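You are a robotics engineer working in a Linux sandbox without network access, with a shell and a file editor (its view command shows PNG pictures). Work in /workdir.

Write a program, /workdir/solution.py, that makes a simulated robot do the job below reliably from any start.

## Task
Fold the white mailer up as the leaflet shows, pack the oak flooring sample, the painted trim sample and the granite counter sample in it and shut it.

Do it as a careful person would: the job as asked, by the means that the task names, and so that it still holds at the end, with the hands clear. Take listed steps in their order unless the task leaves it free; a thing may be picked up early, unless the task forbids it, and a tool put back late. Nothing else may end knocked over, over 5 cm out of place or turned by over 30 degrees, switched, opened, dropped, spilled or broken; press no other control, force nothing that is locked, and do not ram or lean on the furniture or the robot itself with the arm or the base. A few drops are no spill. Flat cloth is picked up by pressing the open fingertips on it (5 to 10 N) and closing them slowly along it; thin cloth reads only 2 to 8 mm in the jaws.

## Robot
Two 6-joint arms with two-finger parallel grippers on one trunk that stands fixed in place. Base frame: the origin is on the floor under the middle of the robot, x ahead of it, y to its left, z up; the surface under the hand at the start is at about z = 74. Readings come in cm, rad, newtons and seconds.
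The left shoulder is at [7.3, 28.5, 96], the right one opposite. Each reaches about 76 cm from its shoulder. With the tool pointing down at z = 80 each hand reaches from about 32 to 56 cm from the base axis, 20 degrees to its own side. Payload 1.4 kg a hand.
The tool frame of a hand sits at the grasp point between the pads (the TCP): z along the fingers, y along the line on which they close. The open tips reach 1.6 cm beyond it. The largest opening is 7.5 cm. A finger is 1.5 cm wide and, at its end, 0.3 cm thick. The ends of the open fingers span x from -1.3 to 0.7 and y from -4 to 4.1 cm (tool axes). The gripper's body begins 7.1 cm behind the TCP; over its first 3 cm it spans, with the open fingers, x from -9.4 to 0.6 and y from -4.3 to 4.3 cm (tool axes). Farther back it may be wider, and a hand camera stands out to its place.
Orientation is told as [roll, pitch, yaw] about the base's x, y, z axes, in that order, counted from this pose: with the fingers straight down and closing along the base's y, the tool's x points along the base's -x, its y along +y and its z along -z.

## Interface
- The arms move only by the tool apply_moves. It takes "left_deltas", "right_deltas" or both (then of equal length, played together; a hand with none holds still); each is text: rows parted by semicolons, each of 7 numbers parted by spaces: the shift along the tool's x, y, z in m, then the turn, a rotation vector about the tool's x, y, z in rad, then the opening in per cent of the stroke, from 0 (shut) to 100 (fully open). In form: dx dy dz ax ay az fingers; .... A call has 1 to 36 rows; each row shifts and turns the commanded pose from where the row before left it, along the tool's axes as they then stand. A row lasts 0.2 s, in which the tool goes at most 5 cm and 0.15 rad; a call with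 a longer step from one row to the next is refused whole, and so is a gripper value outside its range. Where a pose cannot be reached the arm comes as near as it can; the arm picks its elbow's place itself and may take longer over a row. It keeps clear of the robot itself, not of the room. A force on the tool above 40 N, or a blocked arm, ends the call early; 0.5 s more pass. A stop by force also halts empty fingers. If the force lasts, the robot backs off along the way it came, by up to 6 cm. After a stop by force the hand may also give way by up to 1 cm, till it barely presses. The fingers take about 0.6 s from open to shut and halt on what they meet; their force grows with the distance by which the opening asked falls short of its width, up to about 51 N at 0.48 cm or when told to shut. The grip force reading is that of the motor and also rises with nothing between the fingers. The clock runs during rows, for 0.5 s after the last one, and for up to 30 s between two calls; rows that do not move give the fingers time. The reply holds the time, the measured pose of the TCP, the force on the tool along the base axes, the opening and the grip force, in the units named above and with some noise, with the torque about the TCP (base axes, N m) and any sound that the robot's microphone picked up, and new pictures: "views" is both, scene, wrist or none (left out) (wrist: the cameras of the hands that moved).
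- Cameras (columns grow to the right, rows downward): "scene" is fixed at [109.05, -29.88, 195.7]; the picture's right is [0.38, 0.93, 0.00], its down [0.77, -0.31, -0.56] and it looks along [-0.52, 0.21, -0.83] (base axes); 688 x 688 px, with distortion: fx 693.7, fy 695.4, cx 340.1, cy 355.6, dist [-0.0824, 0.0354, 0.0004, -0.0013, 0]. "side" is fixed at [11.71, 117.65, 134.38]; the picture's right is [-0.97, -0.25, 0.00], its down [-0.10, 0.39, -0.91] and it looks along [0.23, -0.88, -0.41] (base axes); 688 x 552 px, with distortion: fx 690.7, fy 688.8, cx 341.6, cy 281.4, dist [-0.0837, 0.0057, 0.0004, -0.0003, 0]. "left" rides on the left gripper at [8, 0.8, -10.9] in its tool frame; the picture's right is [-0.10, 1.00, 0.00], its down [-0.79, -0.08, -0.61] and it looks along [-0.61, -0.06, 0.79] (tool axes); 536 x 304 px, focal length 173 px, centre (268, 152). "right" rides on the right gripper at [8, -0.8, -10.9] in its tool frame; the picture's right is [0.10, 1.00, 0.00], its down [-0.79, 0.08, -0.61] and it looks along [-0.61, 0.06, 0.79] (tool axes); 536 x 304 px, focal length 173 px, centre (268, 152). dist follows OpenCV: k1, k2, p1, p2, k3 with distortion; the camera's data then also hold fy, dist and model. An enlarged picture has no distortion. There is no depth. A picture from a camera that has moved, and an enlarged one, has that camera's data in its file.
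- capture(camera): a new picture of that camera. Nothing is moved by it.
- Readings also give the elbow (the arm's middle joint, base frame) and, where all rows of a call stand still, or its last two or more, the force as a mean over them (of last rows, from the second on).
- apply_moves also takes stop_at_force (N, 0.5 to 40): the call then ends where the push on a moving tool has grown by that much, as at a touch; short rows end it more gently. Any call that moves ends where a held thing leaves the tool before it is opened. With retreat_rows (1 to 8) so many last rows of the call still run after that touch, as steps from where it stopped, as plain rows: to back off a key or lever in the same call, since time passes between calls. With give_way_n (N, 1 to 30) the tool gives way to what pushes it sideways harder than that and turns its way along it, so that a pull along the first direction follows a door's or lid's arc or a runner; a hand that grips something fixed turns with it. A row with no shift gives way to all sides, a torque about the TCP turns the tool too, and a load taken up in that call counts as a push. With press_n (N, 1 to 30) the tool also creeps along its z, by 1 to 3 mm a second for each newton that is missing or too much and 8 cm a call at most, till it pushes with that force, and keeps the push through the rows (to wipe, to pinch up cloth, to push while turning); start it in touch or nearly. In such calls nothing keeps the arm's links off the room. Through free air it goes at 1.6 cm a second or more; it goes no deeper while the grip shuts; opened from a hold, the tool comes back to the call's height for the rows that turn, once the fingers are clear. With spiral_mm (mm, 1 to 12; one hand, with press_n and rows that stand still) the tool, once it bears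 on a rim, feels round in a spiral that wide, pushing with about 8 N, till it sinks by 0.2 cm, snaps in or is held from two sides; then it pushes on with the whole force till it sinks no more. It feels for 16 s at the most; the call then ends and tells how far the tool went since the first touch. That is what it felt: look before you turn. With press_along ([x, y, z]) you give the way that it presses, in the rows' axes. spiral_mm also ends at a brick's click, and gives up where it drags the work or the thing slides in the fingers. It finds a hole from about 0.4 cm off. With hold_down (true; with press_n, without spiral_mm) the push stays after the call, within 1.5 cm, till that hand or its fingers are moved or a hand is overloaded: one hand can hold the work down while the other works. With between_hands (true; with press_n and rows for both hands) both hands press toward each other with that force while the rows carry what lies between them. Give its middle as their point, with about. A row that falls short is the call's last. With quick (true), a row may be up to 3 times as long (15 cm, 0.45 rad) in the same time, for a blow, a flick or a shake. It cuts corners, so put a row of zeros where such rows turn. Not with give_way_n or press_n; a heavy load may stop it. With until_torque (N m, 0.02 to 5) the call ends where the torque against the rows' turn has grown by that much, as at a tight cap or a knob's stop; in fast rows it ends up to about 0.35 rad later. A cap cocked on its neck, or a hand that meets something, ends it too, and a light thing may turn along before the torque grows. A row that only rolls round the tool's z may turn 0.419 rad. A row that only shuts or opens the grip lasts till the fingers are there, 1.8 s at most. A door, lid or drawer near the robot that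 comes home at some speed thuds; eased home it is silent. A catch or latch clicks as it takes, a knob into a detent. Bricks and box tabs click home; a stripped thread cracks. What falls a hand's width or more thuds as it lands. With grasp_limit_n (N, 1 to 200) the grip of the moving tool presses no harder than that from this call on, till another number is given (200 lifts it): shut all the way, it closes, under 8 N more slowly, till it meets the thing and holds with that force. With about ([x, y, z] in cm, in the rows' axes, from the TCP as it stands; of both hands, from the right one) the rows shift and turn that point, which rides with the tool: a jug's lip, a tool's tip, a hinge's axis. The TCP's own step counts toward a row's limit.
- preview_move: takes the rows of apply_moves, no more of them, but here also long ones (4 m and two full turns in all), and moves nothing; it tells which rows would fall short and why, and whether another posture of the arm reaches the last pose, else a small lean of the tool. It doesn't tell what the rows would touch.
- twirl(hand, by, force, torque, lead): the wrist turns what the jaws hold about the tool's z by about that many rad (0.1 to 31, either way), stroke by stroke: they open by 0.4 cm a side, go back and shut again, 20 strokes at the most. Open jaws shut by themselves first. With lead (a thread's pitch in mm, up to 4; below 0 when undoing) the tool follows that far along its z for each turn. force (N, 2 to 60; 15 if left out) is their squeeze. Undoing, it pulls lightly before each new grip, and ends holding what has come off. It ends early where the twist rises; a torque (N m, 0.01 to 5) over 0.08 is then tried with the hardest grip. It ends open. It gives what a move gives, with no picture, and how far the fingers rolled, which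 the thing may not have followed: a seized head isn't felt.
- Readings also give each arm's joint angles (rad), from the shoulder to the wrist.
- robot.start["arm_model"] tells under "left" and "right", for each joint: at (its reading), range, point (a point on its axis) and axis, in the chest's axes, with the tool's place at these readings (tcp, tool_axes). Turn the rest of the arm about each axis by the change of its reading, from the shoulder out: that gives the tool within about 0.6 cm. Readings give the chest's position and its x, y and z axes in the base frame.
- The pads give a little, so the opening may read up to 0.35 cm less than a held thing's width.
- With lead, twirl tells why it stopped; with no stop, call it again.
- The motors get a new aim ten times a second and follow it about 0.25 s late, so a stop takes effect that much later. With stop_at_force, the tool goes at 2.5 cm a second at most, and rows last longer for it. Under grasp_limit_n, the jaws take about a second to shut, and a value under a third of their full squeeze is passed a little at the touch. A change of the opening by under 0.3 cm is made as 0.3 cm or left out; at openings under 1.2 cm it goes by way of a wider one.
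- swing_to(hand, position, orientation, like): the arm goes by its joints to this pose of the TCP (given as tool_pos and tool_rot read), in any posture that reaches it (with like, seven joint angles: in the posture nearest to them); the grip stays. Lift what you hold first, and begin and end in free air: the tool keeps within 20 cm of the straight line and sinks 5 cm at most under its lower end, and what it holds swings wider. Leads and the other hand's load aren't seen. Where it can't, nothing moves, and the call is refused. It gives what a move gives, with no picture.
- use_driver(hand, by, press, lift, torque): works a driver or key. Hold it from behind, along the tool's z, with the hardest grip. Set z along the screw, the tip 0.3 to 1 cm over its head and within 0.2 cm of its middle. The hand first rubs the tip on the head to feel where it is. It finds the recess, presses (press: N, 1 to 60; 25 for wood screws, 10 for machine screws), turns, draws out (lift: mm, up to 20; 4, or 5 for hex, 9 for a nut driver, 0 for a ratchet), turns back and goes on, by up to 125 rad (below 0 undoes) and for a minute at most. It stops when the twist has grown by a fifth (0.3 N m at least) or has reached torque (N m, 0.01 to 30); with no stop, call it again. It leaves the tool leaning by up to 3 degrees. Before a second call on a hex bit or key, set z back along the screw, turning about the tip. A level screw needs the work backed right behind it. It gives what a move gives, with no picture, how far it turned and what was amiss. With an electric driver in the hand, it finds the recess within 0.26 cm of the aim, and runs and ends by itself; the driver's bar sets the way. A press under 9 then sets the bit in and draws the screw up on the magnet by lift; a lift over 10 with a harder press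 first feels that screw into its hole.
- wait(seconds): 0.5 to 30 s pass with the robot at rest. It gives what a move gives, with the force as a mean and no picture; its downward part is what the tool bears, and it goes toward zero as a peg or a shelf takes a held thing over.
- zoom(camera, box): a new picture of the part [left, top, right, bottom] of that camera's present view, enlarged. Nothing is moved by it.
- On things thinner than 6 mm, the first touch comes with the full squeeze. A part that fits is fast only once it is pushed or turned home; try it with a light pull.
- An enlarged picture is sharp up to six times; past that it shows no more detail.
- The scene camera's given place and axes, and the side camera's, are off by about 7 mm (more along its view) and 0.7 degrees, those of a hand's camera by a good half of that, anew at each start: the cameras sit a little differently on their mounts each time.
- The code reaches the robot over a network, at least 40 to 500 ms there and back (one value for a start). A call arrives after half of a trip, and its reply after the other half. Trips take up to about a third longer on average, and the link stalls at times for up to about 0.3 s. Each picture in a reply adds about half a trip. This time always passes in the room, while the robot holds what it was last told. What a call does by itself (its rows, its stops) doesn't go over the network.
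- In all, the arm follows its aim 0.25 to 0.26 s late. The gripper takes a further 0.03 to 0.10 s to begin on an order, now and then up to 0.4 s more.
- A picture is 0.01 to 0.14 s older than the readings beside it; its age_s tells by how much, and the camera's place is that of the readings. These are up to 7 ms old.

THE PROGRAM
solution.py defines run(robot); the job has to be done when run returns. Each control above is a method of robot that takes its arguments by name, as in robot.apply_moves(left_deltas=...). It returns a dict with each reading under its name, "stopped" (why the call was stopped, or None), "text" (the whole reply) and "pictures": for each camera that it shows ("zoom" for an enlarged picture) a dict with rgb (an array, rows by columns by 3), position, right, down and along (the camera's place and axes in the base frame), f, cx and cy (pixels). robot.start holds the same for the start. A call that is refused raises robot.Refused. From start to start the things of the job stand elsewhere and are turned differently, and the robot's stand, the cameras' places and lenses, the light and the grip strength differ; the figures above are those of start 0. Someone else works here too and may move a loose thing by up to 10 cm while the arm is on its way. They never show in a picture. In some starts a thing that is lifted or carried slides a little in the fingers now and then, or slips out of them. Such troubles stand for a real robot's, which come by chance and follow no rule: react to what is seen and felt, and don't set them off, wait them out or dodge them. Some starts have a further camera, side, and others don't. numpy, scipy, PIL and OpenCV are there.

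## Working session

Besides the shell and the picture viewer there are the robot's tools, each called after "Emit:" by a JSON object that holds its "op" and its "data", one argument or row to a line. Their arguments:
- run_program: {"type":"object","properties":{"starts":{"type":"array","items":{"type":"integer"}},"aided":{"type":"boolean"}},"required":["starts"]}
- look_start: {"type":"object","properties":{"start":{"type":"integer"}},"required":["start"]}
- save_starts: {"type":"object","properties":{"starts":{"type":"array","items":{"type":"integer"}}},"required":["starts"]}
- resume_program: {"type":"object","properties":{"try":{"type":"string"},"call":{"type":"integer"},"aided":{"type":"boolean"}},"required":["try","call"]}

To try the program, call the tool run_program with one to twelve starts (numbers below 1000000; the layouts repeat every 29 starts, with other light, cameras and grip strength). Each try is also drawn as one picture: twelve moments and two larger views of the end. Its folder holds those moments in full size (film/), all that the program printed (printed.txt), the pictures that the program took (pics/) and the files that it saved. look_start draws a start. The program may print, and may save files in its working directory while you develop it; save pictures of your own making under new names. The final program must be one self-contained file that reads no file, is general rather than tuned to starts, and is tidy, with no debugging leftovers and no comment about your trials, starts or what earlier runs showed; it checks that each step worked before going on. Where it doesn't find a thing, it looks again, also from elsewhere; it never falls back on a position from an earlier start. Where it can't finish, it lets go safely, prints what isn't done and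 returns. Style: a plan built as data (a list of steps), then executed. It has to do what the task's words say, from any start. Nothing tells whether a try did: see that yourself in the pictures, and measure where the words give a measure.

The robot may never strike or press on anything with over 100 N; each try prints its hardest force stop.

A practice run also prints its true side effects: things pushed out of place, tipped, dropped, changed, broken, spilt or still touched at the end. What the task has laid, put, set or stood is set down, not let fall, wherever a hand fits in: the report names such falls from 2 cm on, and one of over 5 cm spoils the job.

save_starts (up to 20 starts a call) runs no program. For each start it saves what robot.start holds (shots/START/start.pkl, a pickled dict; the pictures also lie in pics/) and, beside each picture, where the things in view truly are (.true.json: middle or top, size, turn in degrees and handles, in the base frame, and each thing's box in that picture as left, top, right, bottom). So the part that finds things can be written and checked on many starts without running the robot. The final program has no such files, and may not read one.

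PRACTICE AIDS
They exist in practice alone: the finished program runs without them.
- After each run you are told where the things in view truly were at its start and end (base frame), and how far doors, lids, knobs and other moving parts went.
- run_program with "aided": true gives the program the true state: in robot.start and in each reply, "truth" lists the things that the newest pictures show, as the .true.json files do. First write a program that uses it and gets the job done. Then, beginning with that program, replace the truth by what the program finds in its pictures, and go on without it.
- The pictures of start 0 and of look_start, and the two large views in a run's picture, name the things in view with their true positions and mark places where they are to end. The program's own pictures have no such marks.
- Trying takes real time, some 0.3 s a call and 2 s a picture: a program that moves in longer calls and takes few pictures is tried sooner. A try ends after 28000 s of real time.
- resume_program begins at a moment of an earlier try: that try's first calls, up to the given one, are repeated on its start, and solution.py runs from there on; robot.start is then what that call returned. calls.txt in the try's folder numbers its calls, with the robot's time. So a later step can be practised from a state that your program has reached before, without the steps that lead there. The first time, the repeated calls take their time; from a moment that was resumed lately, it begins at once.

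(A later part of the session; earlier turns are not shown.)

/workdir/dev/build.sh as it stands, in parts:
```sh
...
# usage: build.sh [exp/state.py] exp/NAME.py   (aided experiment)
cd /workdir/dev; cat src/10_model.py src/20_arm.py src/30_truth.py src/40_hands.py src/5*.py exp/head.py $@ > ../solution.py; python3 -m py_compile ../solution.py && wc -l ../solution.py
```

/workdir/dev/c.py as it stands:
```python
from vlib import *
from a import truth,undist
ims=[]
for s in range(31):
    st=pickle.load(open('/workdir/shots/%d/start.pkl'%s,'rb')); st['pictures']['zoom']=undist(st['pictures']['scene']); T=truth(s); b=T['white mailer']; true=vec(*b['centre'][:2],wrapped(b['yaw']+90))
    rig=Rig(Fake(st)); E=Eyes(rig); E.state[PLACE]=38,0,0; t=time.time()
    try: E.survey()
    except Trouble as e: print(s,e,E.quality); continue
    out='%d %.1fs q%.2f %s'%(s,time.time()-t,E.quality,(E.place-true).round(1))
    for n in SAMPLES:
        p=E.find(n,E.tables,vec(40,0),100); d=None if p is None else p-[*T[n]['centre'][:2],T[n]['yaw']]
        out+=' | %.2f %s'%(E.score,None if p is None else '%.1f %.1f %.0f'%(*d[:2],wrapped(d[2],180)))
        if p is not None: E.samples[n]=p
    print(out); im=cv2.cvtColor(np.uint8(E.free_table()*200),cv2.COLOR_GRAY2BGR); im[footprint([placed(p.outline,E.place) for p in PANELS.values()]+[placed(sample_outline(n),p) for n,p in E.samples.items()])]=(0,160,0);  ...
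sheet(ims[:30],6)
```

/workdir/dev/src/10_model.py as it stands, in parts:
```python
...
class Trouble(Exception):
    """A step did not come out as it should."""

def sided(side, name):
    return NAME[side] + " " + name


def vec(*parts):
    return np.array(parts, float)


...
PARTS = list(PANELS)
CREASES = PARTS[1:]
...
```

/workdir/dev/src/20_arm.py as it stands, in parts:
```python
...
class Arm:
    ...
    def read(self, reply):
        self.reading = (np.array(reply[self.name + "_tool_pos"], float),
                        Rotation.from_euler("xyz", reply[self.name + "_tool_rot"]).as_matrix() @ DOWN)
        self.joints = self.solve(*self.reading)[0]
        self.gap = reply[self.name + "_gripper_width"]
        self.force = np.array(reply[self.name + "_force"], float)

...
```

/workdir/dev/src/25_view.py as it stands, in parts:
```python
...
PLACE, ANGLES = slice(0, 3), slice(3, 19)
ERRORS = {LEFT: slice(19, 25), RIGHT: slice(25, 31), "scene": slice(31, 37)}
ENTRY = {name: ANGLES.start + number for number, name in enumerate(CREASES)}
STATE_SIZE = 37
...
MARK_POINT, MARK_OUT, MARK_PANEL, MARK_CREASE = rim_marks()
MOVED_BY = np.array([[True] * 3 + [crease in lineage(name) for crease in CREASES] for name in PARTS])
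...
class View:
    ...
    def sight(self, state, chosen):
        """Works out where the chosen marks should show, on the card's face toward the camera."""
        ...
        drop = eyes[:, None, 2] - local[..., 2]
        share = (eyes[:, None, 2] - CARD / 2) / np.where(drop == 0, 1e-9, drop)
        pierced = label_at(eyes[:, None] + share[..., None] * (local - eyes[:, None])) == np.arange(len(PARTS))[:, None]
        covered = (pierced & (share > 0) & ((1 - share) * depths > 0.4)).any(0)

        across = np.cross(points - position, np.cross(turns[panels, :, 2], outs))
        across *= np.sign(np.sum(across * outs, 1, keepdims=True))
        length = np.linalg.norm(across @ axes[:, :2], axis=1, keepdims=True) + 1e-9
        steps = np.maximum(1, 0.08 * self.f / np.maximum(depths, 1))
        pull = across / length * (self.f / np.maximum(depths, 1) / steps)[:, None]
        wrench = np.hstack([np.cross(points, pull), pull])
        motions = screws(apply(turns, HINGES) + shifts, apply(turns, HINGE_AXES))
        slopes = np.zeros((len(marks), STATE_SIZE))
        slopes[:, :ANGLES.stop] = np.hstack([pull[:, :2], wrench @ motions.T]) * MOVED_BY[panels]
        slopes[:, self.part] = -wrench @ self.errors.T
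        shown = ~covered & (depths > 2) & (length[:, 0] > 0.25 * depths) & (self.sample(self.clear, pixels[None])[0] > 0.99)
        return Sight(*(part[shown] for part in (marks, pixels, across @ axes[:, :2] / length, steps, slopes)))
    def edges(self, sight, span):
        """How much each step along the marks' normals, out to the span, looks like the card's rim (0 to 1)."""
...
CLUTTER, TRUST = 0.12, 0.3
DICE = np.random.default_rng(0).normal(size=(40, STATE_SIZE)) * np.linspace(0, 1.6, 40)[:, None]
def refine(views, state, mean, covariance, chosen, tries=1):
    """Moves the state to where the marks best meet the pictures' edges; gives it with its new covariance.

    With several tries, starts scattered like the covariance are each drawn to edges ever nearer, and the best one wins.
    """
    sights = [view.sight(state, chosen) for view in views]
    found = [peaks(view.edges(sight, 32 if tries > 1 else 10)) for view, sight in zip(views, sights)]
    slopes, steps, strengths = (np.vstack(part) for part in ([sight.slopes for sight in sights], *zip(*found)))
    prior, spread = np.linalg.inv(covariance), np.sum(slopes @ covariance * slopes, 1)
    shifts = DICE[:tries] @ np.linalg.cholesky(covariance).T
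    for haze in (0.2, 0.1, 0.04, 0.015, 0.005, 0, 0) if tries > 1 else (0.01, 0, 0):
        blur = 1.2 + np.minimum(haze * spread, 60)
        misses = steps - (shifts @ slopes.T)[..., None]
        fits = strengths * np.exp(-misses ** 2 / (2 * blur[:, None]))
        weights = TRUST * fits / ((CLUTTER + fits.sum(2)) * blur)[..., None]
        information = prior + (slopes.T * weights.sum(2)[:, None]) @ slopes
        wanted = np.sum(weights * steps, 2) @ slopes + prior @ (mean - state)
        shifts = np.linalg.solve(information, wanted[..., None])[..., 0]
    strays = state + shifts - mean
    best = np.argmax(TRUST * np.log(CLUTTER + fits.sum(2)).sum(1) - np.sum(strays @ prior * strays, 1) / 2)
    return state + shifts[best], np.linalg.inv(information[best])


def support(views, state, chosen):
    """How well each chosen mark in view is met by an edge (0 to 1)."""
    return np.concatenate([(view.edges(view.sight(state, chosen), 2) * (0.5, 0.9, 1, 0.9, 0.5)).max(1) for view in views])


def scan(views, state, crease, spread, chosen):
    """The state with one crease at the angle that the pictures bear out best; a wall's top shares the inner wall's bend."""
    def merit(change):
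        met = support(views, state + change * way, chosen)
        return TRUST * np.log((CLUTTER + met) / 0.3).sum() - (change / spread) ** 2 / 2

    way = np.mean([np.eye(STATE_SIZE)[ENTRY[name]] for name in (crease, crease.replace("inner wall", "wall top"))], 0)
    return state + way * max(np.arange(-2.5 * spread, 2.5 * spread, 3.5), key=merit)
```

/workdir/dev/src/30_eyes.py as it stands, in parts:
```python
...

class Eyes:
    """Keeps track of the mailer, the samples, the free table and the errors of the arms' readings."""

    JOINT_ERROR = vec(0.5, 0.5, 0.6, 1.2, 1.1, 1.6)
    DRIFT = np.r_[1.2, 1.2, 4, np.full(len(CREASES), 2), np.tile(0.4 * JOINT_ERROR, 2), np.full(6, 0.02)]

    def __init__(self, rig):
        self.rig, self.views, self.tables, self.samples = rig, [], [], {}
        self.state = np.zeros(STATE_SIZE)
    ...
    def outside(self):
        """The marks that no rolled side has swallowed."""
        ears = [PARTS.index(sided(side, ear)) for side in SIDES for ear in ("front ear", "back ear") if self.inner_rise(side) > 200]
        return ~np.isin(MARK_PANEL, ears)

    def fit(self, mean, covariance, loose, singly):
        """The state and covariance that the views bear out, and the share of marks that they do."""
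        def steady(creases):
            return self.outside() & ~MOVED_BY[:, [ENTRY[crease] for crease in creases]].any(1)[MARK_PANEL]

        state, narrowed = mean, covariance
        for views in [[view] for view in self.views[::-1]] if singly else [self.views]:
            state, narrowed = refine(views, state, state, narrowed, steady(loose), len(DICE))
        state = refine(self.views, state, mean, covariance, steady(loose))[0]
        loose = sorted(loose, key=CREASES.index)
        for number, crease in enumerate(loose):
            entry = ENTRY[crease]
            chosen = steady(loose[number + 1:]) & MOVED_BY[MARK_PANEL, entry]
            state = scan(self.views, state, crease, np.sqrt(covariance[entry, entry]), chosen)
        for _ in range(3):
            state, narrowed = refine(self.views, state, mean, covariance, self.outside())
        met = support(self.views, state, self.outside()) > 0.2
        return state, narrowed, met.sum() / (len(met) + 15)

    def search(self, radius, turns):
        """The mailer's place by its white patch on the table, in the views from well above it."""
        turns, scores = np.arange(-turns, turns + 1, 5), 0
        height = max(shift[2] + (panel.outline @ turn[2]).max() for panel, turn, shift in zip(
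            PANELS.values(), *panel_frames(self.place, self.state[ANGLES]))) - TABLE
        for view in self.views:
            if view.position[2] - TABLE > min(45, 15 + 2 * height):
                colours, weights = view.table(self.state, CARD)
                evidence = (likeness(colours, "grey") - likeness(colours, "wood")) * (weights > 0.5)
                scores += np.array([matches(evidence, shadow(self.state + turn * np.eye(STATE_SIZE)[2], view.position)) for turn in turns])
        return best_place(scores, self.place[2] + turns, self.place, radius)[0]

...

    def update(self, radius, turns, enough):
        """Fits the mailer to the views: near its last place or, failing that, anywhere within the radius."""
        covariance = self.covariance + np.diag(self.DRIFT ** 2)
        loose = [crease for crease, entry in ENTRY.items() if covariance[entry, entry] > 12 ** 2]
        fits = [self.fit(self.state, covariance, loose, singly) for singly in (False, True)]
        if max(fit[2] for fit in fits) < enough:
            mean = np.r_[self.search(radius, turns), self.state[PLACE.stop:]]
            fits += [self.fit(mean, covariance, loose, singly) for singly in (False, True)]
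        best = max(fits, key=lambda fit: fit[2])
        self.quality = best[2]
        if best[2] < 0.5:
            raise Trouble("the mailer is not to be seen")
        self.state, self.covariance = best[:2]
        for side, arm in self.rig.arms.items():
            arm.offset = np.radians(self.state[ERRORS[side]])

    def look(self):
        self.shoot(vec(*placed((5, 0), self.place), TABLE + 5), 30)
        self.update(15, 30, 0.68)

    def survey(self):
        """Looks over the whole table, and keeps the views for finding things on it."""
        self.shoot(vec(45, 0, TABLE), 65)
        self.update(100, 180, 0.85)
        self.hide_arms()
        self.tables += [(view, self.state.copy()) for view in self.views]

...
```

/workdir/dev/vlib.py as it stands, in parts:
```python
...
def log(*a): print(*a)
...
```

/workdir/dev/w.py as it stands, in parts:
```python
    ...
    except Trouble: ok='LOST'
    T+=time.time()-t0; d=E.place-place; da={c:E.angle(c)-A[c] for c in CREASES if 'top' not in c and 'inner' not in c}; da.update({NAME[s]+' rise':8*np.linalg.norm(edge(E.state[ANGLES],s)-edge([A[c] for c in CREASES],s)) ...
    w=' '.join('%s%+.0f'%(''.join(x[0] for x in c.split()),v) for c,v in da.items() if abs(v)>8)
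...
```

View /workdir/pics/m.png

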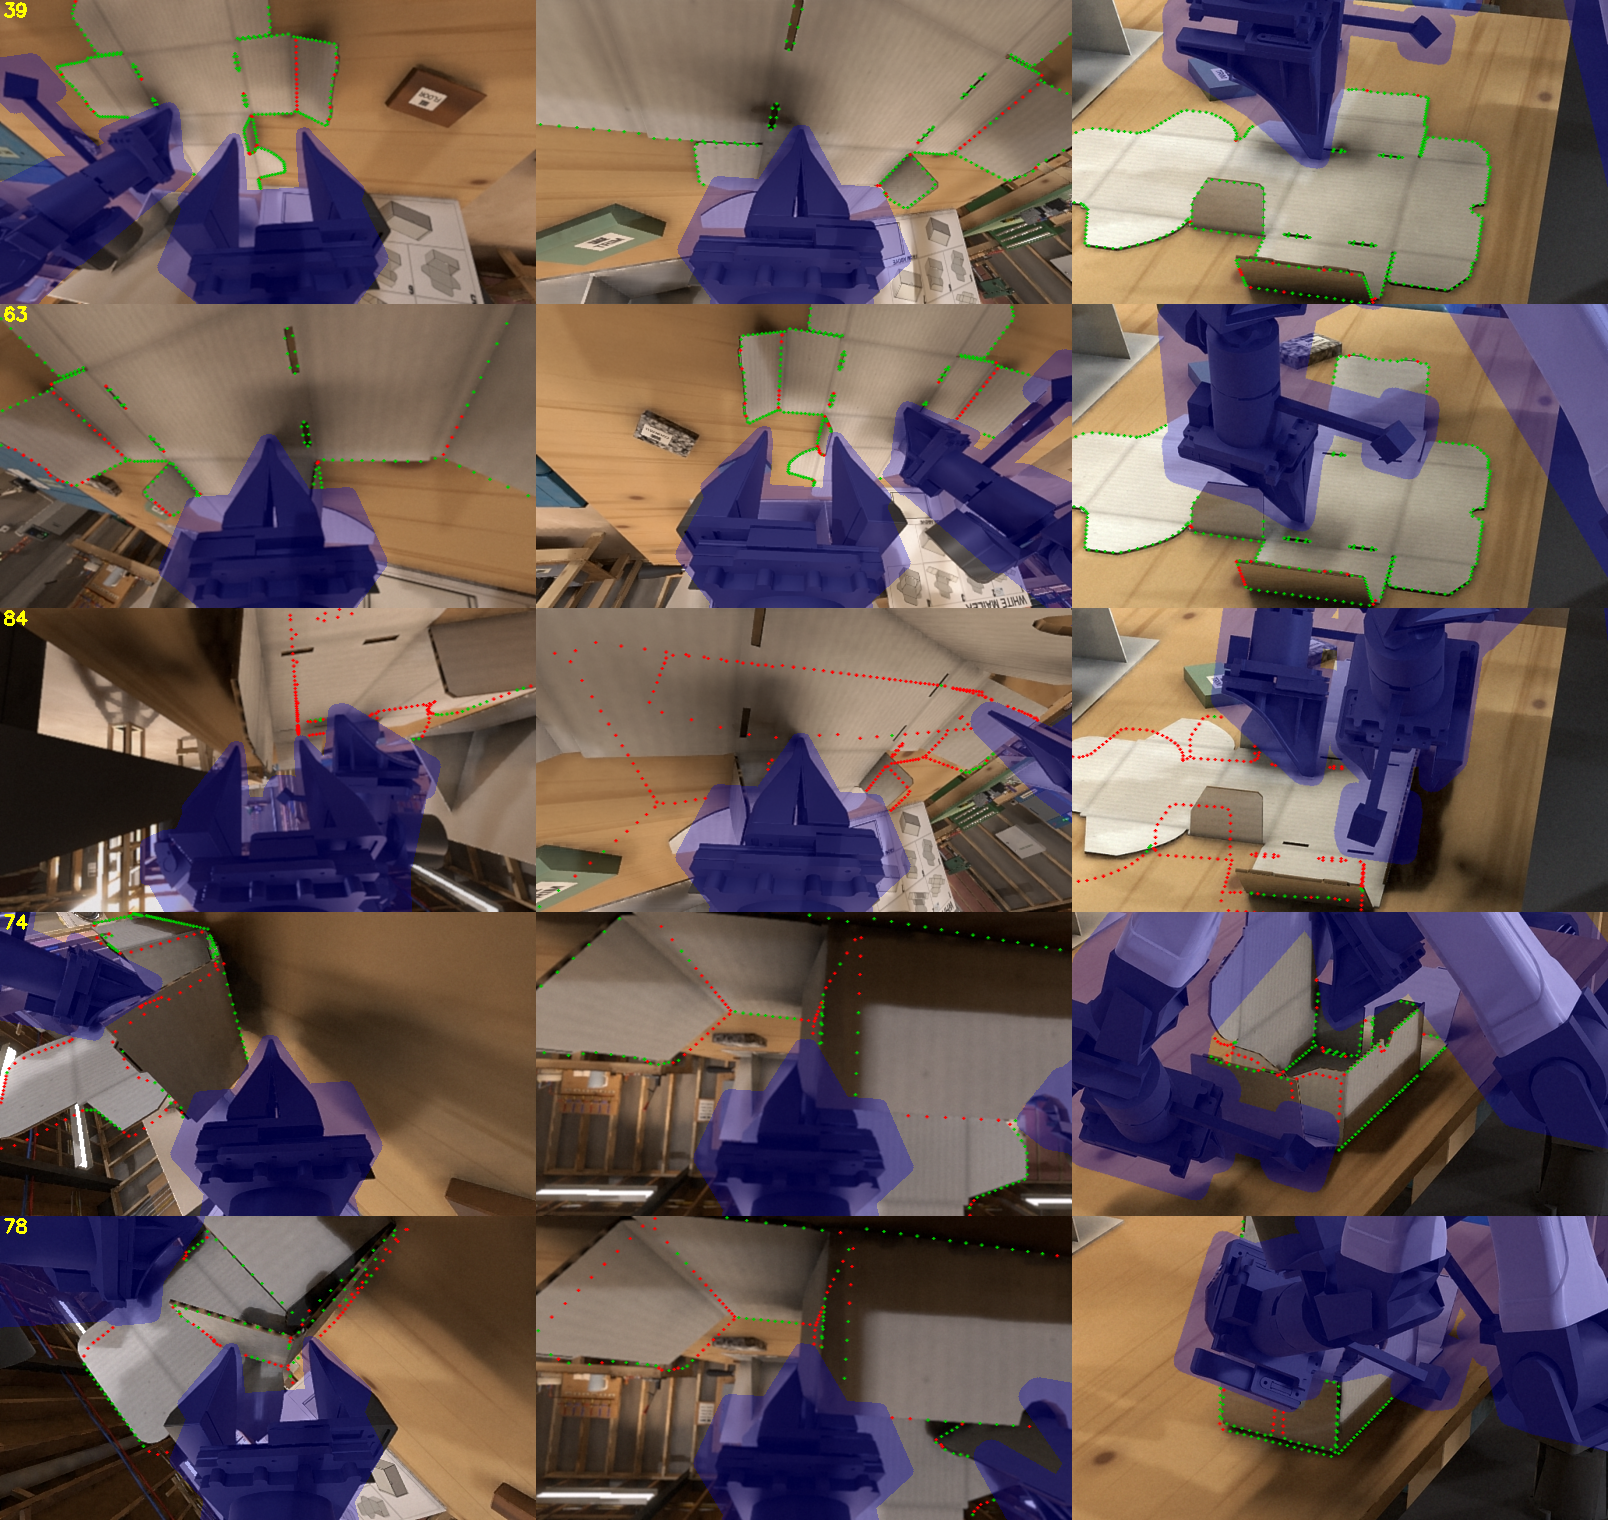

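```bash
cd /workdir/dev; python3 - <<'EOF'
s=open('src/25_view.py').read()
old=s[s.index('def support('):]
new='''def support(views, state, chosen):
    """The chosen marks in view, and how well each is met by an edge (0 to 1)."""
    sights = [view.sight(state, chosen) for view in views]
    return (np.concatenate([sight.marks for sight in sights]),
            np.concatenate([(view.edges(sight, 2) * (0.5, 0.9, 1, 0.9, 0.5)).max(1) for view, sight in zip(views, sights)]))


def merit(met):
    return TRUST * np.log((CLUTTER + met) / 0.3).sum()


def scan(views, state, crease, spread, chosen):
    """The state with one crease at the angle that the pictures bear out best; a wall's top shares the inner wall's bend."""
    way = np.mean([np.eye(STATE_SIZE)[ENTRY[name]] for name in (crease, crease.replace("inner wall", "wall top"))], 0)
    return state + way * max(np.arange(-2.5 * spread, 2.5 * spread, 3.5),
                             key=lambda change: merit(support(views, state + change * way, chosen)[1]) - (change / spread) ** 2 / 2)


'''
s=s.replace(old,new).replace("steps = np.maximum(1, 0.08 * self.f / np.maximum(depths, 1))","steps = np.maximum(1, 0.09 * self.f / np.maximum(depths, 1))").replace("32 if tries > 1 else 10","36 if tries > 1 else 10")
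open('src/25_view.py','w').write(s)

s=open('src/30_eyes.py').read()
old=s[s.index("    def fit(self"):s.index("    def search(self")]
new='''    def fit(self, mean, covariance, singly=False):
        """Fits the steady panels to the views, all at once or singly, then tries the loose creases' angles, then fits all."""
        def steady(creases):
            return self.outside() & ~MOVED_BY[:, [ENTRY[crease] for crease in creases]].any(1)[MARK_PANEL]

        spreads = np.sqrt(np.diag(covariance))
        loose = [crease for crease in CREASES if spreads[ENTRY[crease]] > 12 and "top" not in crease]
        state, narrowed = mean, covariance
        for views in [[view] for view in self.views[::-1]] if singly else [self.views]:
            state, narrowed = refine(views, state, state, narrowed, steady(loose), len(DICE))
        state = refine(self.views, state, mean, covariance, steady(loose))[0]
        for number, crease in enumerate(loose):
            chosen = steady(loose[number + 1:]) & MOVED_BY[MARK_PANEL, ENTRY[crease]]
            state = scan(self.views, state, crease, spreads[ENTRY[crease]], chosen)
        for _ in range(3):
            state, narrowed = refine(self.views, state, mean, covariance, self.outside())
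        marks, met = support(self.views, state, self.outside())
        cut = ~MARK_CREASE[marks]
        seen, missed = (np.bincount(MARK_PANEL[marks], weights, len(PARTS)) for weights in (cut, cut & (met < 0.2)))
        return Fit(merit(met), 1 - (missed.sum() + 10) / (seen.sum() + 10), state, narrowed, (missed > 0.5 * seen + 4)[1:])

'''
s=s.replace(old,new)
old=s[s.index("    def update(self"):s.index("    def look(self")]
new='''    def update(self, radius, turns):
        """Fits the mailer to the views: near its last place or, failing that, anywhere within the radius."""
        def best(*fits):
            return max(fits, key=lambda fit: fit.merit)

        def at(place):
            return np.r_[place, self.state[PLACE.stop:]]

        covariance = self.covariance + np.diag(self.DRIFT ** 2)
        fit = best(self.fit(self.state, covariance), self.fit(self.state, covariance, True))
        if fit.share < 0.75:
            places = [self.search(radius, turns), fit.state[PLACE], *(self.place + vec((3, 0, 0), (-3, 0, 0), (0, 3, 0), (0, -3, 0)))]
            fit = best(fit, *(self.fit(at(place), covariance, True) for place in places))
        if fit.doubts.any():
            covariance[ANGLES, ANGLES] += np.diag(fit.doubts * 22 ** 2)
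            again = self.fit(at(fit.state[PLACE]), covariance)
            fit = best(fit, again._replace(merit=again.merit - 3))
        self.last = fit
        require(fit.share > 0.55, "the mailer is not to be seen")
        self.state, self.covariance = fit.state, fit.covariance
        for side, arm in self.rig.arms.items():
            arm.offset = np.radians(self.state[ERRORS[side]])

'''
s=s.replace(old,new).replace("self.update(15, 30, 0.68)","self.update(15, 30)").replace("self.update(100, 180, 0.85)","self.update(100, 180)")
s=s.replace('''class Eyes:''','''Fit = namedtuple("Fit", "merit share state covariance doubts")
Fit.__doc__ = "A fit's merit, the share of the cut edges that it meets, its result and the creases whose panels it misses."


class Eyes:''')
open('src/30_eyes.py','w').write(s)
s=open('src/10_model.py').read()
s=s.replace('''def sided(side''','''def require(condition, otherwise):
    if not condition:
        raise Trouble(otherwise)


def sided(side''')
open('src/10_model.py','w').write(s)
for f in('w.py','c.py'):
    s=open(f).read().replace('E.quality','E.last.share'); open(f,'w').write(s)
EOF
for r in 023_start2 023_start9 023_start25 022_start13 030_start25 032_start25 034_start25 036_start25; do python3 w.py $r 1.5 5; done; python3 c.py | awk '{printf "%s %s %s; ", $1,$2,$3}'
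```

```text
  39  q0.93 [ 1.  -0.1 -0.1] lr+16 1
  63  q0.87 [ 0.8 -0.  -0.1] rr+12 1
  75  q0.82 [0.8 0.3 0.1] fw+26 0
  141  q0.85 [ 0.8  0.1 -0.2] lr+15 0
023_start2 27 q min 0.78 med 0.88 0.38s [ 0.99 -0.03  0.47]
  46  q0.90 [-0.  -0.7 -0.2] rr+12 1
  58  q0.84 [-0.1 -0.1 -0.2] fw+23 1
  101  q0.79 [-0.2 -0.4 -1.1] fw-11 2
  105  q0.82 [-0.3 -0.2 -1.2] fw-9 0
  124  q0.82 [-0.1 -0.4 -0.7] lr+8 1
023_start9 24 q min 0.79 med 0.88 0.37s [ 0.24 -0.57 -0.25]
  41  q0.92 [ 0.6  0.2 -0.3] rr+10 1
  53  q0.75 [0.4 0.7 0.7] lfe+10 rfe+13 1
  119  q0.82 [ 0.3 -0.2 -0.5] lr+10 1
023_start25 23 q min 0.75 med 0.89 0.38s [ 0.81  0.41 -0.55]
  58  q0.95 [ 0.1 -0.4 -0.5] rr+16 1
022_start13 15 q min 0.92 med 0.95 0.21s [ 0.14 -0.3  -0.6 ]
030_start25 15 q min 0.78 med 0.83 0.46s [0.79 0.31 0.66]
  59  q0.73 [0.8 0.4 0.4] rfe-9 rr+47 2
  120  q0.77 [1.  0.2 0.1] lr+29 0
  137  q0.74 [0.9 0.1 0.1] lr+11 rr+26 0
  173  q0.75 [0.7 0.2 0.2] rw-9 2
032_start25 24 q min 0.69 med 0.78 0.48s [0.73 0.41 0.08]
  31  q0.85 [ 0.5  0.2 -0.3] t-9 1
034_start25 7 q min 0.74 med 0.82 0.59s [ 0.54  0.4  -0.24]
  43  q0.78 [ 0.3 -0.9 -1.1] low+9 2
  48  q0.82 [ 0.2 -0.8 -0.7] lr+54 0
036_start25 5 q min 0.71 med 0.78 0.79s [ 0.04 -0.72 -0.61]
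0 1.9s q0.87; 1 1.6s q0.90; 2 1.7s q0.91; 3 1.7s q0.93; 4 1.8s q0.91; 5 1.7s q0.90; 6 1.6s q0.88; 7 1.6s q0.92; 8 1.6s q0.93; 9 0.2s q0.88; 10 1.6s q0.91; 11 1.6s q0.76; 12 1.6s q0.92; 13 1.5s q0.89; 14 1.6s q0.85; 15 1.7s q0.88; 16 1.7s q0.86; 17 0.2s q0.84; 18 1.6s q0.89; 19 1.8s q0.61; 20 1.7s q0.85; 21 0.2s q0.89; 22 1.7s q0.92; 23 1.6s q0.83; 24 0.2s q0.90; 25 0.2s q0.88; 26 1.6s q0.93; 27 0.2s q0.78; 28 1.5s q0.92; 29 1.7s q0.90; 30 1.6s q0.89; 
```

```bash
cd /workdir/dev; ls -la . src exp | head -120; wc -l src/*; cat build.sh
```

```text
.:
total 208
drwxr-xr-x 5 agent agent  4096 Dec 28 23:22 .
drwxr-xr-x 9 agent agent  4096 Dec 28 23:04 ..
-rw-r--r-- 1 agent agent   601 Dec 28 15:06 A.txt
-rw-r--r-- 1 agent agent   587 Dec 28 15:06 B.txt
-rw-r--r-- 1 agent agent  3010 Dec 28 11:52 C.txt
-rw-r--r-- 1 agent agent  1446 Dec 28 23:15 a.py
-rw-r--r-- 1 agent agent  1926 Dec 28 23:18 b.py
-rw-r--r-- 1 agent agent  4813 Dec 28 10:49 base.py
-rw-r--r-- 1 agent agent  1581 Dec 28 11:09 blank.py
-rwxr-xr-x 1 agent agent   265 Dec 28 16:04 build.sh
-rw-r--r-- 1 agent agent  1106 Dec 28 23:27 c.py
-rw-r--r-- 1 agent agent  1472 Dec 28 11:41 calib.py
-rw-r--r-- 1 agent agent   876 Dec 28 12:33 calls.py
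-rw-r--r-- 1 agent agent  1605 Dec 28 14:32 coll.py
-rw-r--r-- 1 agent agent  1354 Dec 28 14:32 coll2.py
-rw-r--r-- 1 agent agent  1016 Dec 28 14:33 coll3.py
-rw-r--r-- 1 agent agent  1613 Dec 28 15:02 coll4.py
-rw-r--r-- 1 agent agent  2450 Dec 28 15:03 coll5.py
-rw-r--r-- 1 agent agent  2436 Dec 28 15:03 coll6.py
-rw-r--r-- 1 agent agent   966 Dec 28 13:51 edges.py
drwxr-xr-x 2 agent agent  4096 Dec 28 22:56 exp
-rw-r--r-- 1 agent agent  2957 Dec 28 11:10 fithand.py
-rw-r--r-- 1 agent agent  1172 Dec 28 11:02 fitk.py
-rw-r--r-- 1 agent agent   628 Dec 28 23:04 hp.py
-rw-r--r-- 1 agent agent  1011 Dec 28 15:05 hs.py
-rw-r--r-- 1 agent agent  1841 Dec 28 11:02 kin.py
-rw-r--r-- 1 agent agent   672 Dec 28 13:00 l14.py
-rw-r--r-- 1 agent agent  1371 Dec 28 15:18 lay.py
-rwxr-xr-x 1 agent agent   406 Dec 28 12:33 lg.sh
-rw-r--r-- 1 agent agent   863 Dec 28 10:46 mont.py
-rw-r--r-- 1 agent agent   768 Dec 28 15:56 oh.py
-rw-r--r-- 1 agent agent  1691 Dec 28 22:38 pre.py
-rw-r--r-- 1 agent agent   700 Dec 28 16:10 r1.py
-rw-r--r-- 1 agent agent   875 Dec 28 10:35 rectall.py
-rw-r--r-- 1 agent agent  1218 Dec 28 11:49 rectbase.py
-rw-r--r-- 1 agent agent   579 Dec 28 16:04 resume.py
-rw-r--r-- 1 agent agent  1176 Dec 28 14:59 rho.py
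-rw-r--r-- 1 agent agent 22792 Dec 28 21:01 sim.py
drwxr-xr-x 2 agent agent  4096 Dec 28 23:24 src
drwxr-xr-x 2 agent agent  4096 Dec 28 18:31 st
-rw-r--r-- 1 agent agent   928 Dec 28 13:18 static.py
-rw-r--r-- 1 agent agent  1611 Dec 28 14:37 t.py
-rw-r--r-- 1 agent agent  1133 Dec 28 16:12 top.py
-rw-r--r-- 1 agent agent  3547 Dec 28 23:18 v.py
-rw-r--r-- 1 agent agent  2564 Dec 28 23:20 vlib.py
-rw-r--r-- 1 agent agent  2015 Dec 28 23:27 w.py

exp:
total 108
drwxr-xr-x 2 agent agent 4096 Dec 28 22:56 .
drwxr-xr-x 5 agent agent 4096 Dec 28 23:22 ..
-rw-r--r-- 1 agent agent  918 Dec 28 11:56 e11.py
-rw-r--r-- 1 agent agent 3340 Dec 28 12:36 e14.py
-rw-r--r-- 1 agent agent 2723 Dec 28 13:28 e15.py
-rw-r--r-- 1 agent agent 4585 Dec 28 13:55 e16.py
-rw-r--r-- 1 agent agent 2374 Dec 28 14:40 e17.py
-rw-r--r-- 1 agent agent 1825 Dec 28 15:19 e18.py
-rw-r--r-- 1 agent agent  953 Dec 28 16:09 e19.py
-rw-r--r-- 1 agent agent 1719 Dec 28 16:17 e20.py
-rw-r--r-- 1 agent agent 4291 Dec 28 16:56 e21.py
-rw-r--r-- 1 agent agent 1865 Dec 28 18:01 e22.py
-rw-r--r-- 1 agent agent  940 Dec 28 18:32 e23.py
-rw-r--r-- 1 agent agent  836 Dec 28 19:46 e24.py
-rw-r--r-- 1 agent agent  135 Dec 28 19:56 e25.py
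-rw-r--r-- 1 agent agent  963 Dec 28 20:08 e26.py
-rw-r--r-- 1 agent agent 1217 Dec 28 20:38 e27.py
-rw-r--r-- 1 agent agent  719 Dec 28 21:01 e28.py
-rw-r--r-- 1 agent agent  217 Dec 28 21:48 e29.py
-rw-r--r-- 1 agent agent  269 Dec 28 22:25 e30.py
-rw-r--r-- 1 agent agent  180 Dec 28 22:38 e31.py
-rw-r--r-- 1 agent agent  126 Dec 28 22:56 e32.py
-rw-r--r-- 1 agent agent 3493 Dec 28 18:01 head.py
-rw-r--r-- 1 agent agent 4992 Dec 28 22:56 state.py

src:
total 92
drwxr-xr-x 2 agent agent  4096 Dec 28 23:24 .
drwxr-xr-x 5 agent agent  4096 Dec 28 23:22 ..
-rw-r--r-- 1 agent agent  4262 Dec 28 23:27 10_model.py
-rw-r--r-- 1 agent agent  9808 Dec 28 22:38 20_arm.py
-rw-r--r-- 1 agent agent 12410 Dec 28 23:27 25_view.py
-rw-r--r-- 1 agent agent 13433 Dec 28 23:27 30_eyes.py
-rw-r--r-- 1 agent agent  2958 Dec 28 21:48 30_truth.py
-rw-r--r-- 1 agent agent  7213 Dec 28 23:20 40_hands.py
-rw-r--r-- 1 agent agent 20314 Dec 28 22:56 50_steps.py
  123 src/10_model.py
  190 src/20_arm.py
  223 src/25_view.py
  242 src/30_eyes.py
   30 src/30_truth.py
  135 src/40_hands.py
  359 src/50_steps.py
 1302 total
#!/bin/bash
# usage: build.sh [exp/state.py] exp/NAME.py   (aided experiment)
cd /workdir/dev; cat src/10_model.py src/20_arm.py src/30_truth.py src/40_hands.py src/5*.py exp/head.py $@ > ../solution.py; python3 -m py_compile ../solution.py && wc -l ../solution.py
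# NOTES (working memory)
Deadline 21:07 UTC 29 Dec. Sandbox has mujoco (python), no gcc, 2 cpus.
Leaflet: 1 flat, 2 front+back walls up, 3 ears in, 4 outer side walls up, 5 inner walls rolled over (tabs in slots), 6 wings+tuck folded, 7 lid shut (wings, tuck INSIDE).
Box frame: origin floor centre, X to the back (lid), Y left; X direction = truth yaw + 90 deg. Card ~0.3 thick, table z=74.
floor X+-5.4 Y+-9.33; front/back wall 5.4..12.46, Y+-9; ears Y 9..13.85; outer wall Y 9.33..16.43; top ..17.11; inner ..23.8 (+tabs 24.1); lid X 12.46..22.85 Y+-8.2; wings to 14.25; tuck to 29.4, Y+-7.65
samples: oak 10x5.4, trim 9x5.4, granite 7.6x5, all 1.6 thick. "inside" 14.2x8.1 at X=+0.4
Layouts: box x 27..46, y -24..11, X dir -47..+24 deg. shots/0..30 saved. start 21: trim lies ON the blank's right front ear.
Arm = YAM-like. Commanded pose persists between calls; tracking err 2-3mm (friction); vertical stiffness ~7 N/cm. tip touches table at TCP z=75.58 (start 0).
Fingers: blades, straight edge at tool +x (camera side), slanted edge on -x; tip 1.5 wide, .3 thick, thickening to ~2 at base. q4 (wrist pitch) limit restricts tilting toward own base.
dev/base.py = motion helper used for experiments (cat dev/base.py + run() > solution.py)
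REAL SIM IS SLOW: ~8 s real per sim s + ~4.5 min overhead per run. log to log.txt not print (reply echoes prints). dev/last.sh shows log+montage (pics/m.png)
Friction-lift of flat flap edge w/ fingertip works up to ~20deg w/ 4-8N preload (lateral arm stiffness ~2.7N/cm, deadband .5cm), then slips; crease elastic at <=8deg, k~0.8 Ncm/deg per 10.5cm. Holding with 12N slid at ~9N push.
Starts in one run_program call run IN PARALLEL (>=4). Reply costs ~1.5k tokens per start. dev/lg.sh RUN shows log; dev/mont.py RUN 'pattern' cols width -> pics/m.png
Friction lift WORKS with open jaws, INNER pad face of outer finger, tool tilt 10deg toward flap, N=7.5N radial + 2.5N tangential, hold hand ~22N (ear to 83deg, inner wall to 68). Outer face of closed fingers slipped at 22deg.
Crease set: 83->40, 68->33, 22->8.5, 6->0.4; peak moment at ~15deg then softens. When a row is 'out of reach' the commanded pose resets (must resync).
Run 009: ear set: 70->33,118->59,154->78,172->92 (1s), 172 held +5s ->103 (CREEP). inner wall 154/top 26 -> 82/10 (inner yields first, top little). Over-bend by pushing with closed tip along arc r=3.6..5 works.
Single-point hold: blank PIVOTS if push line misses the hold point (start 24).
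data: runs/009_start3/prev.pkl (previews), runs/009_start10/pics.pkl (hand cam pics), runs/009_*/log.pkl (cmd vs readings)
```

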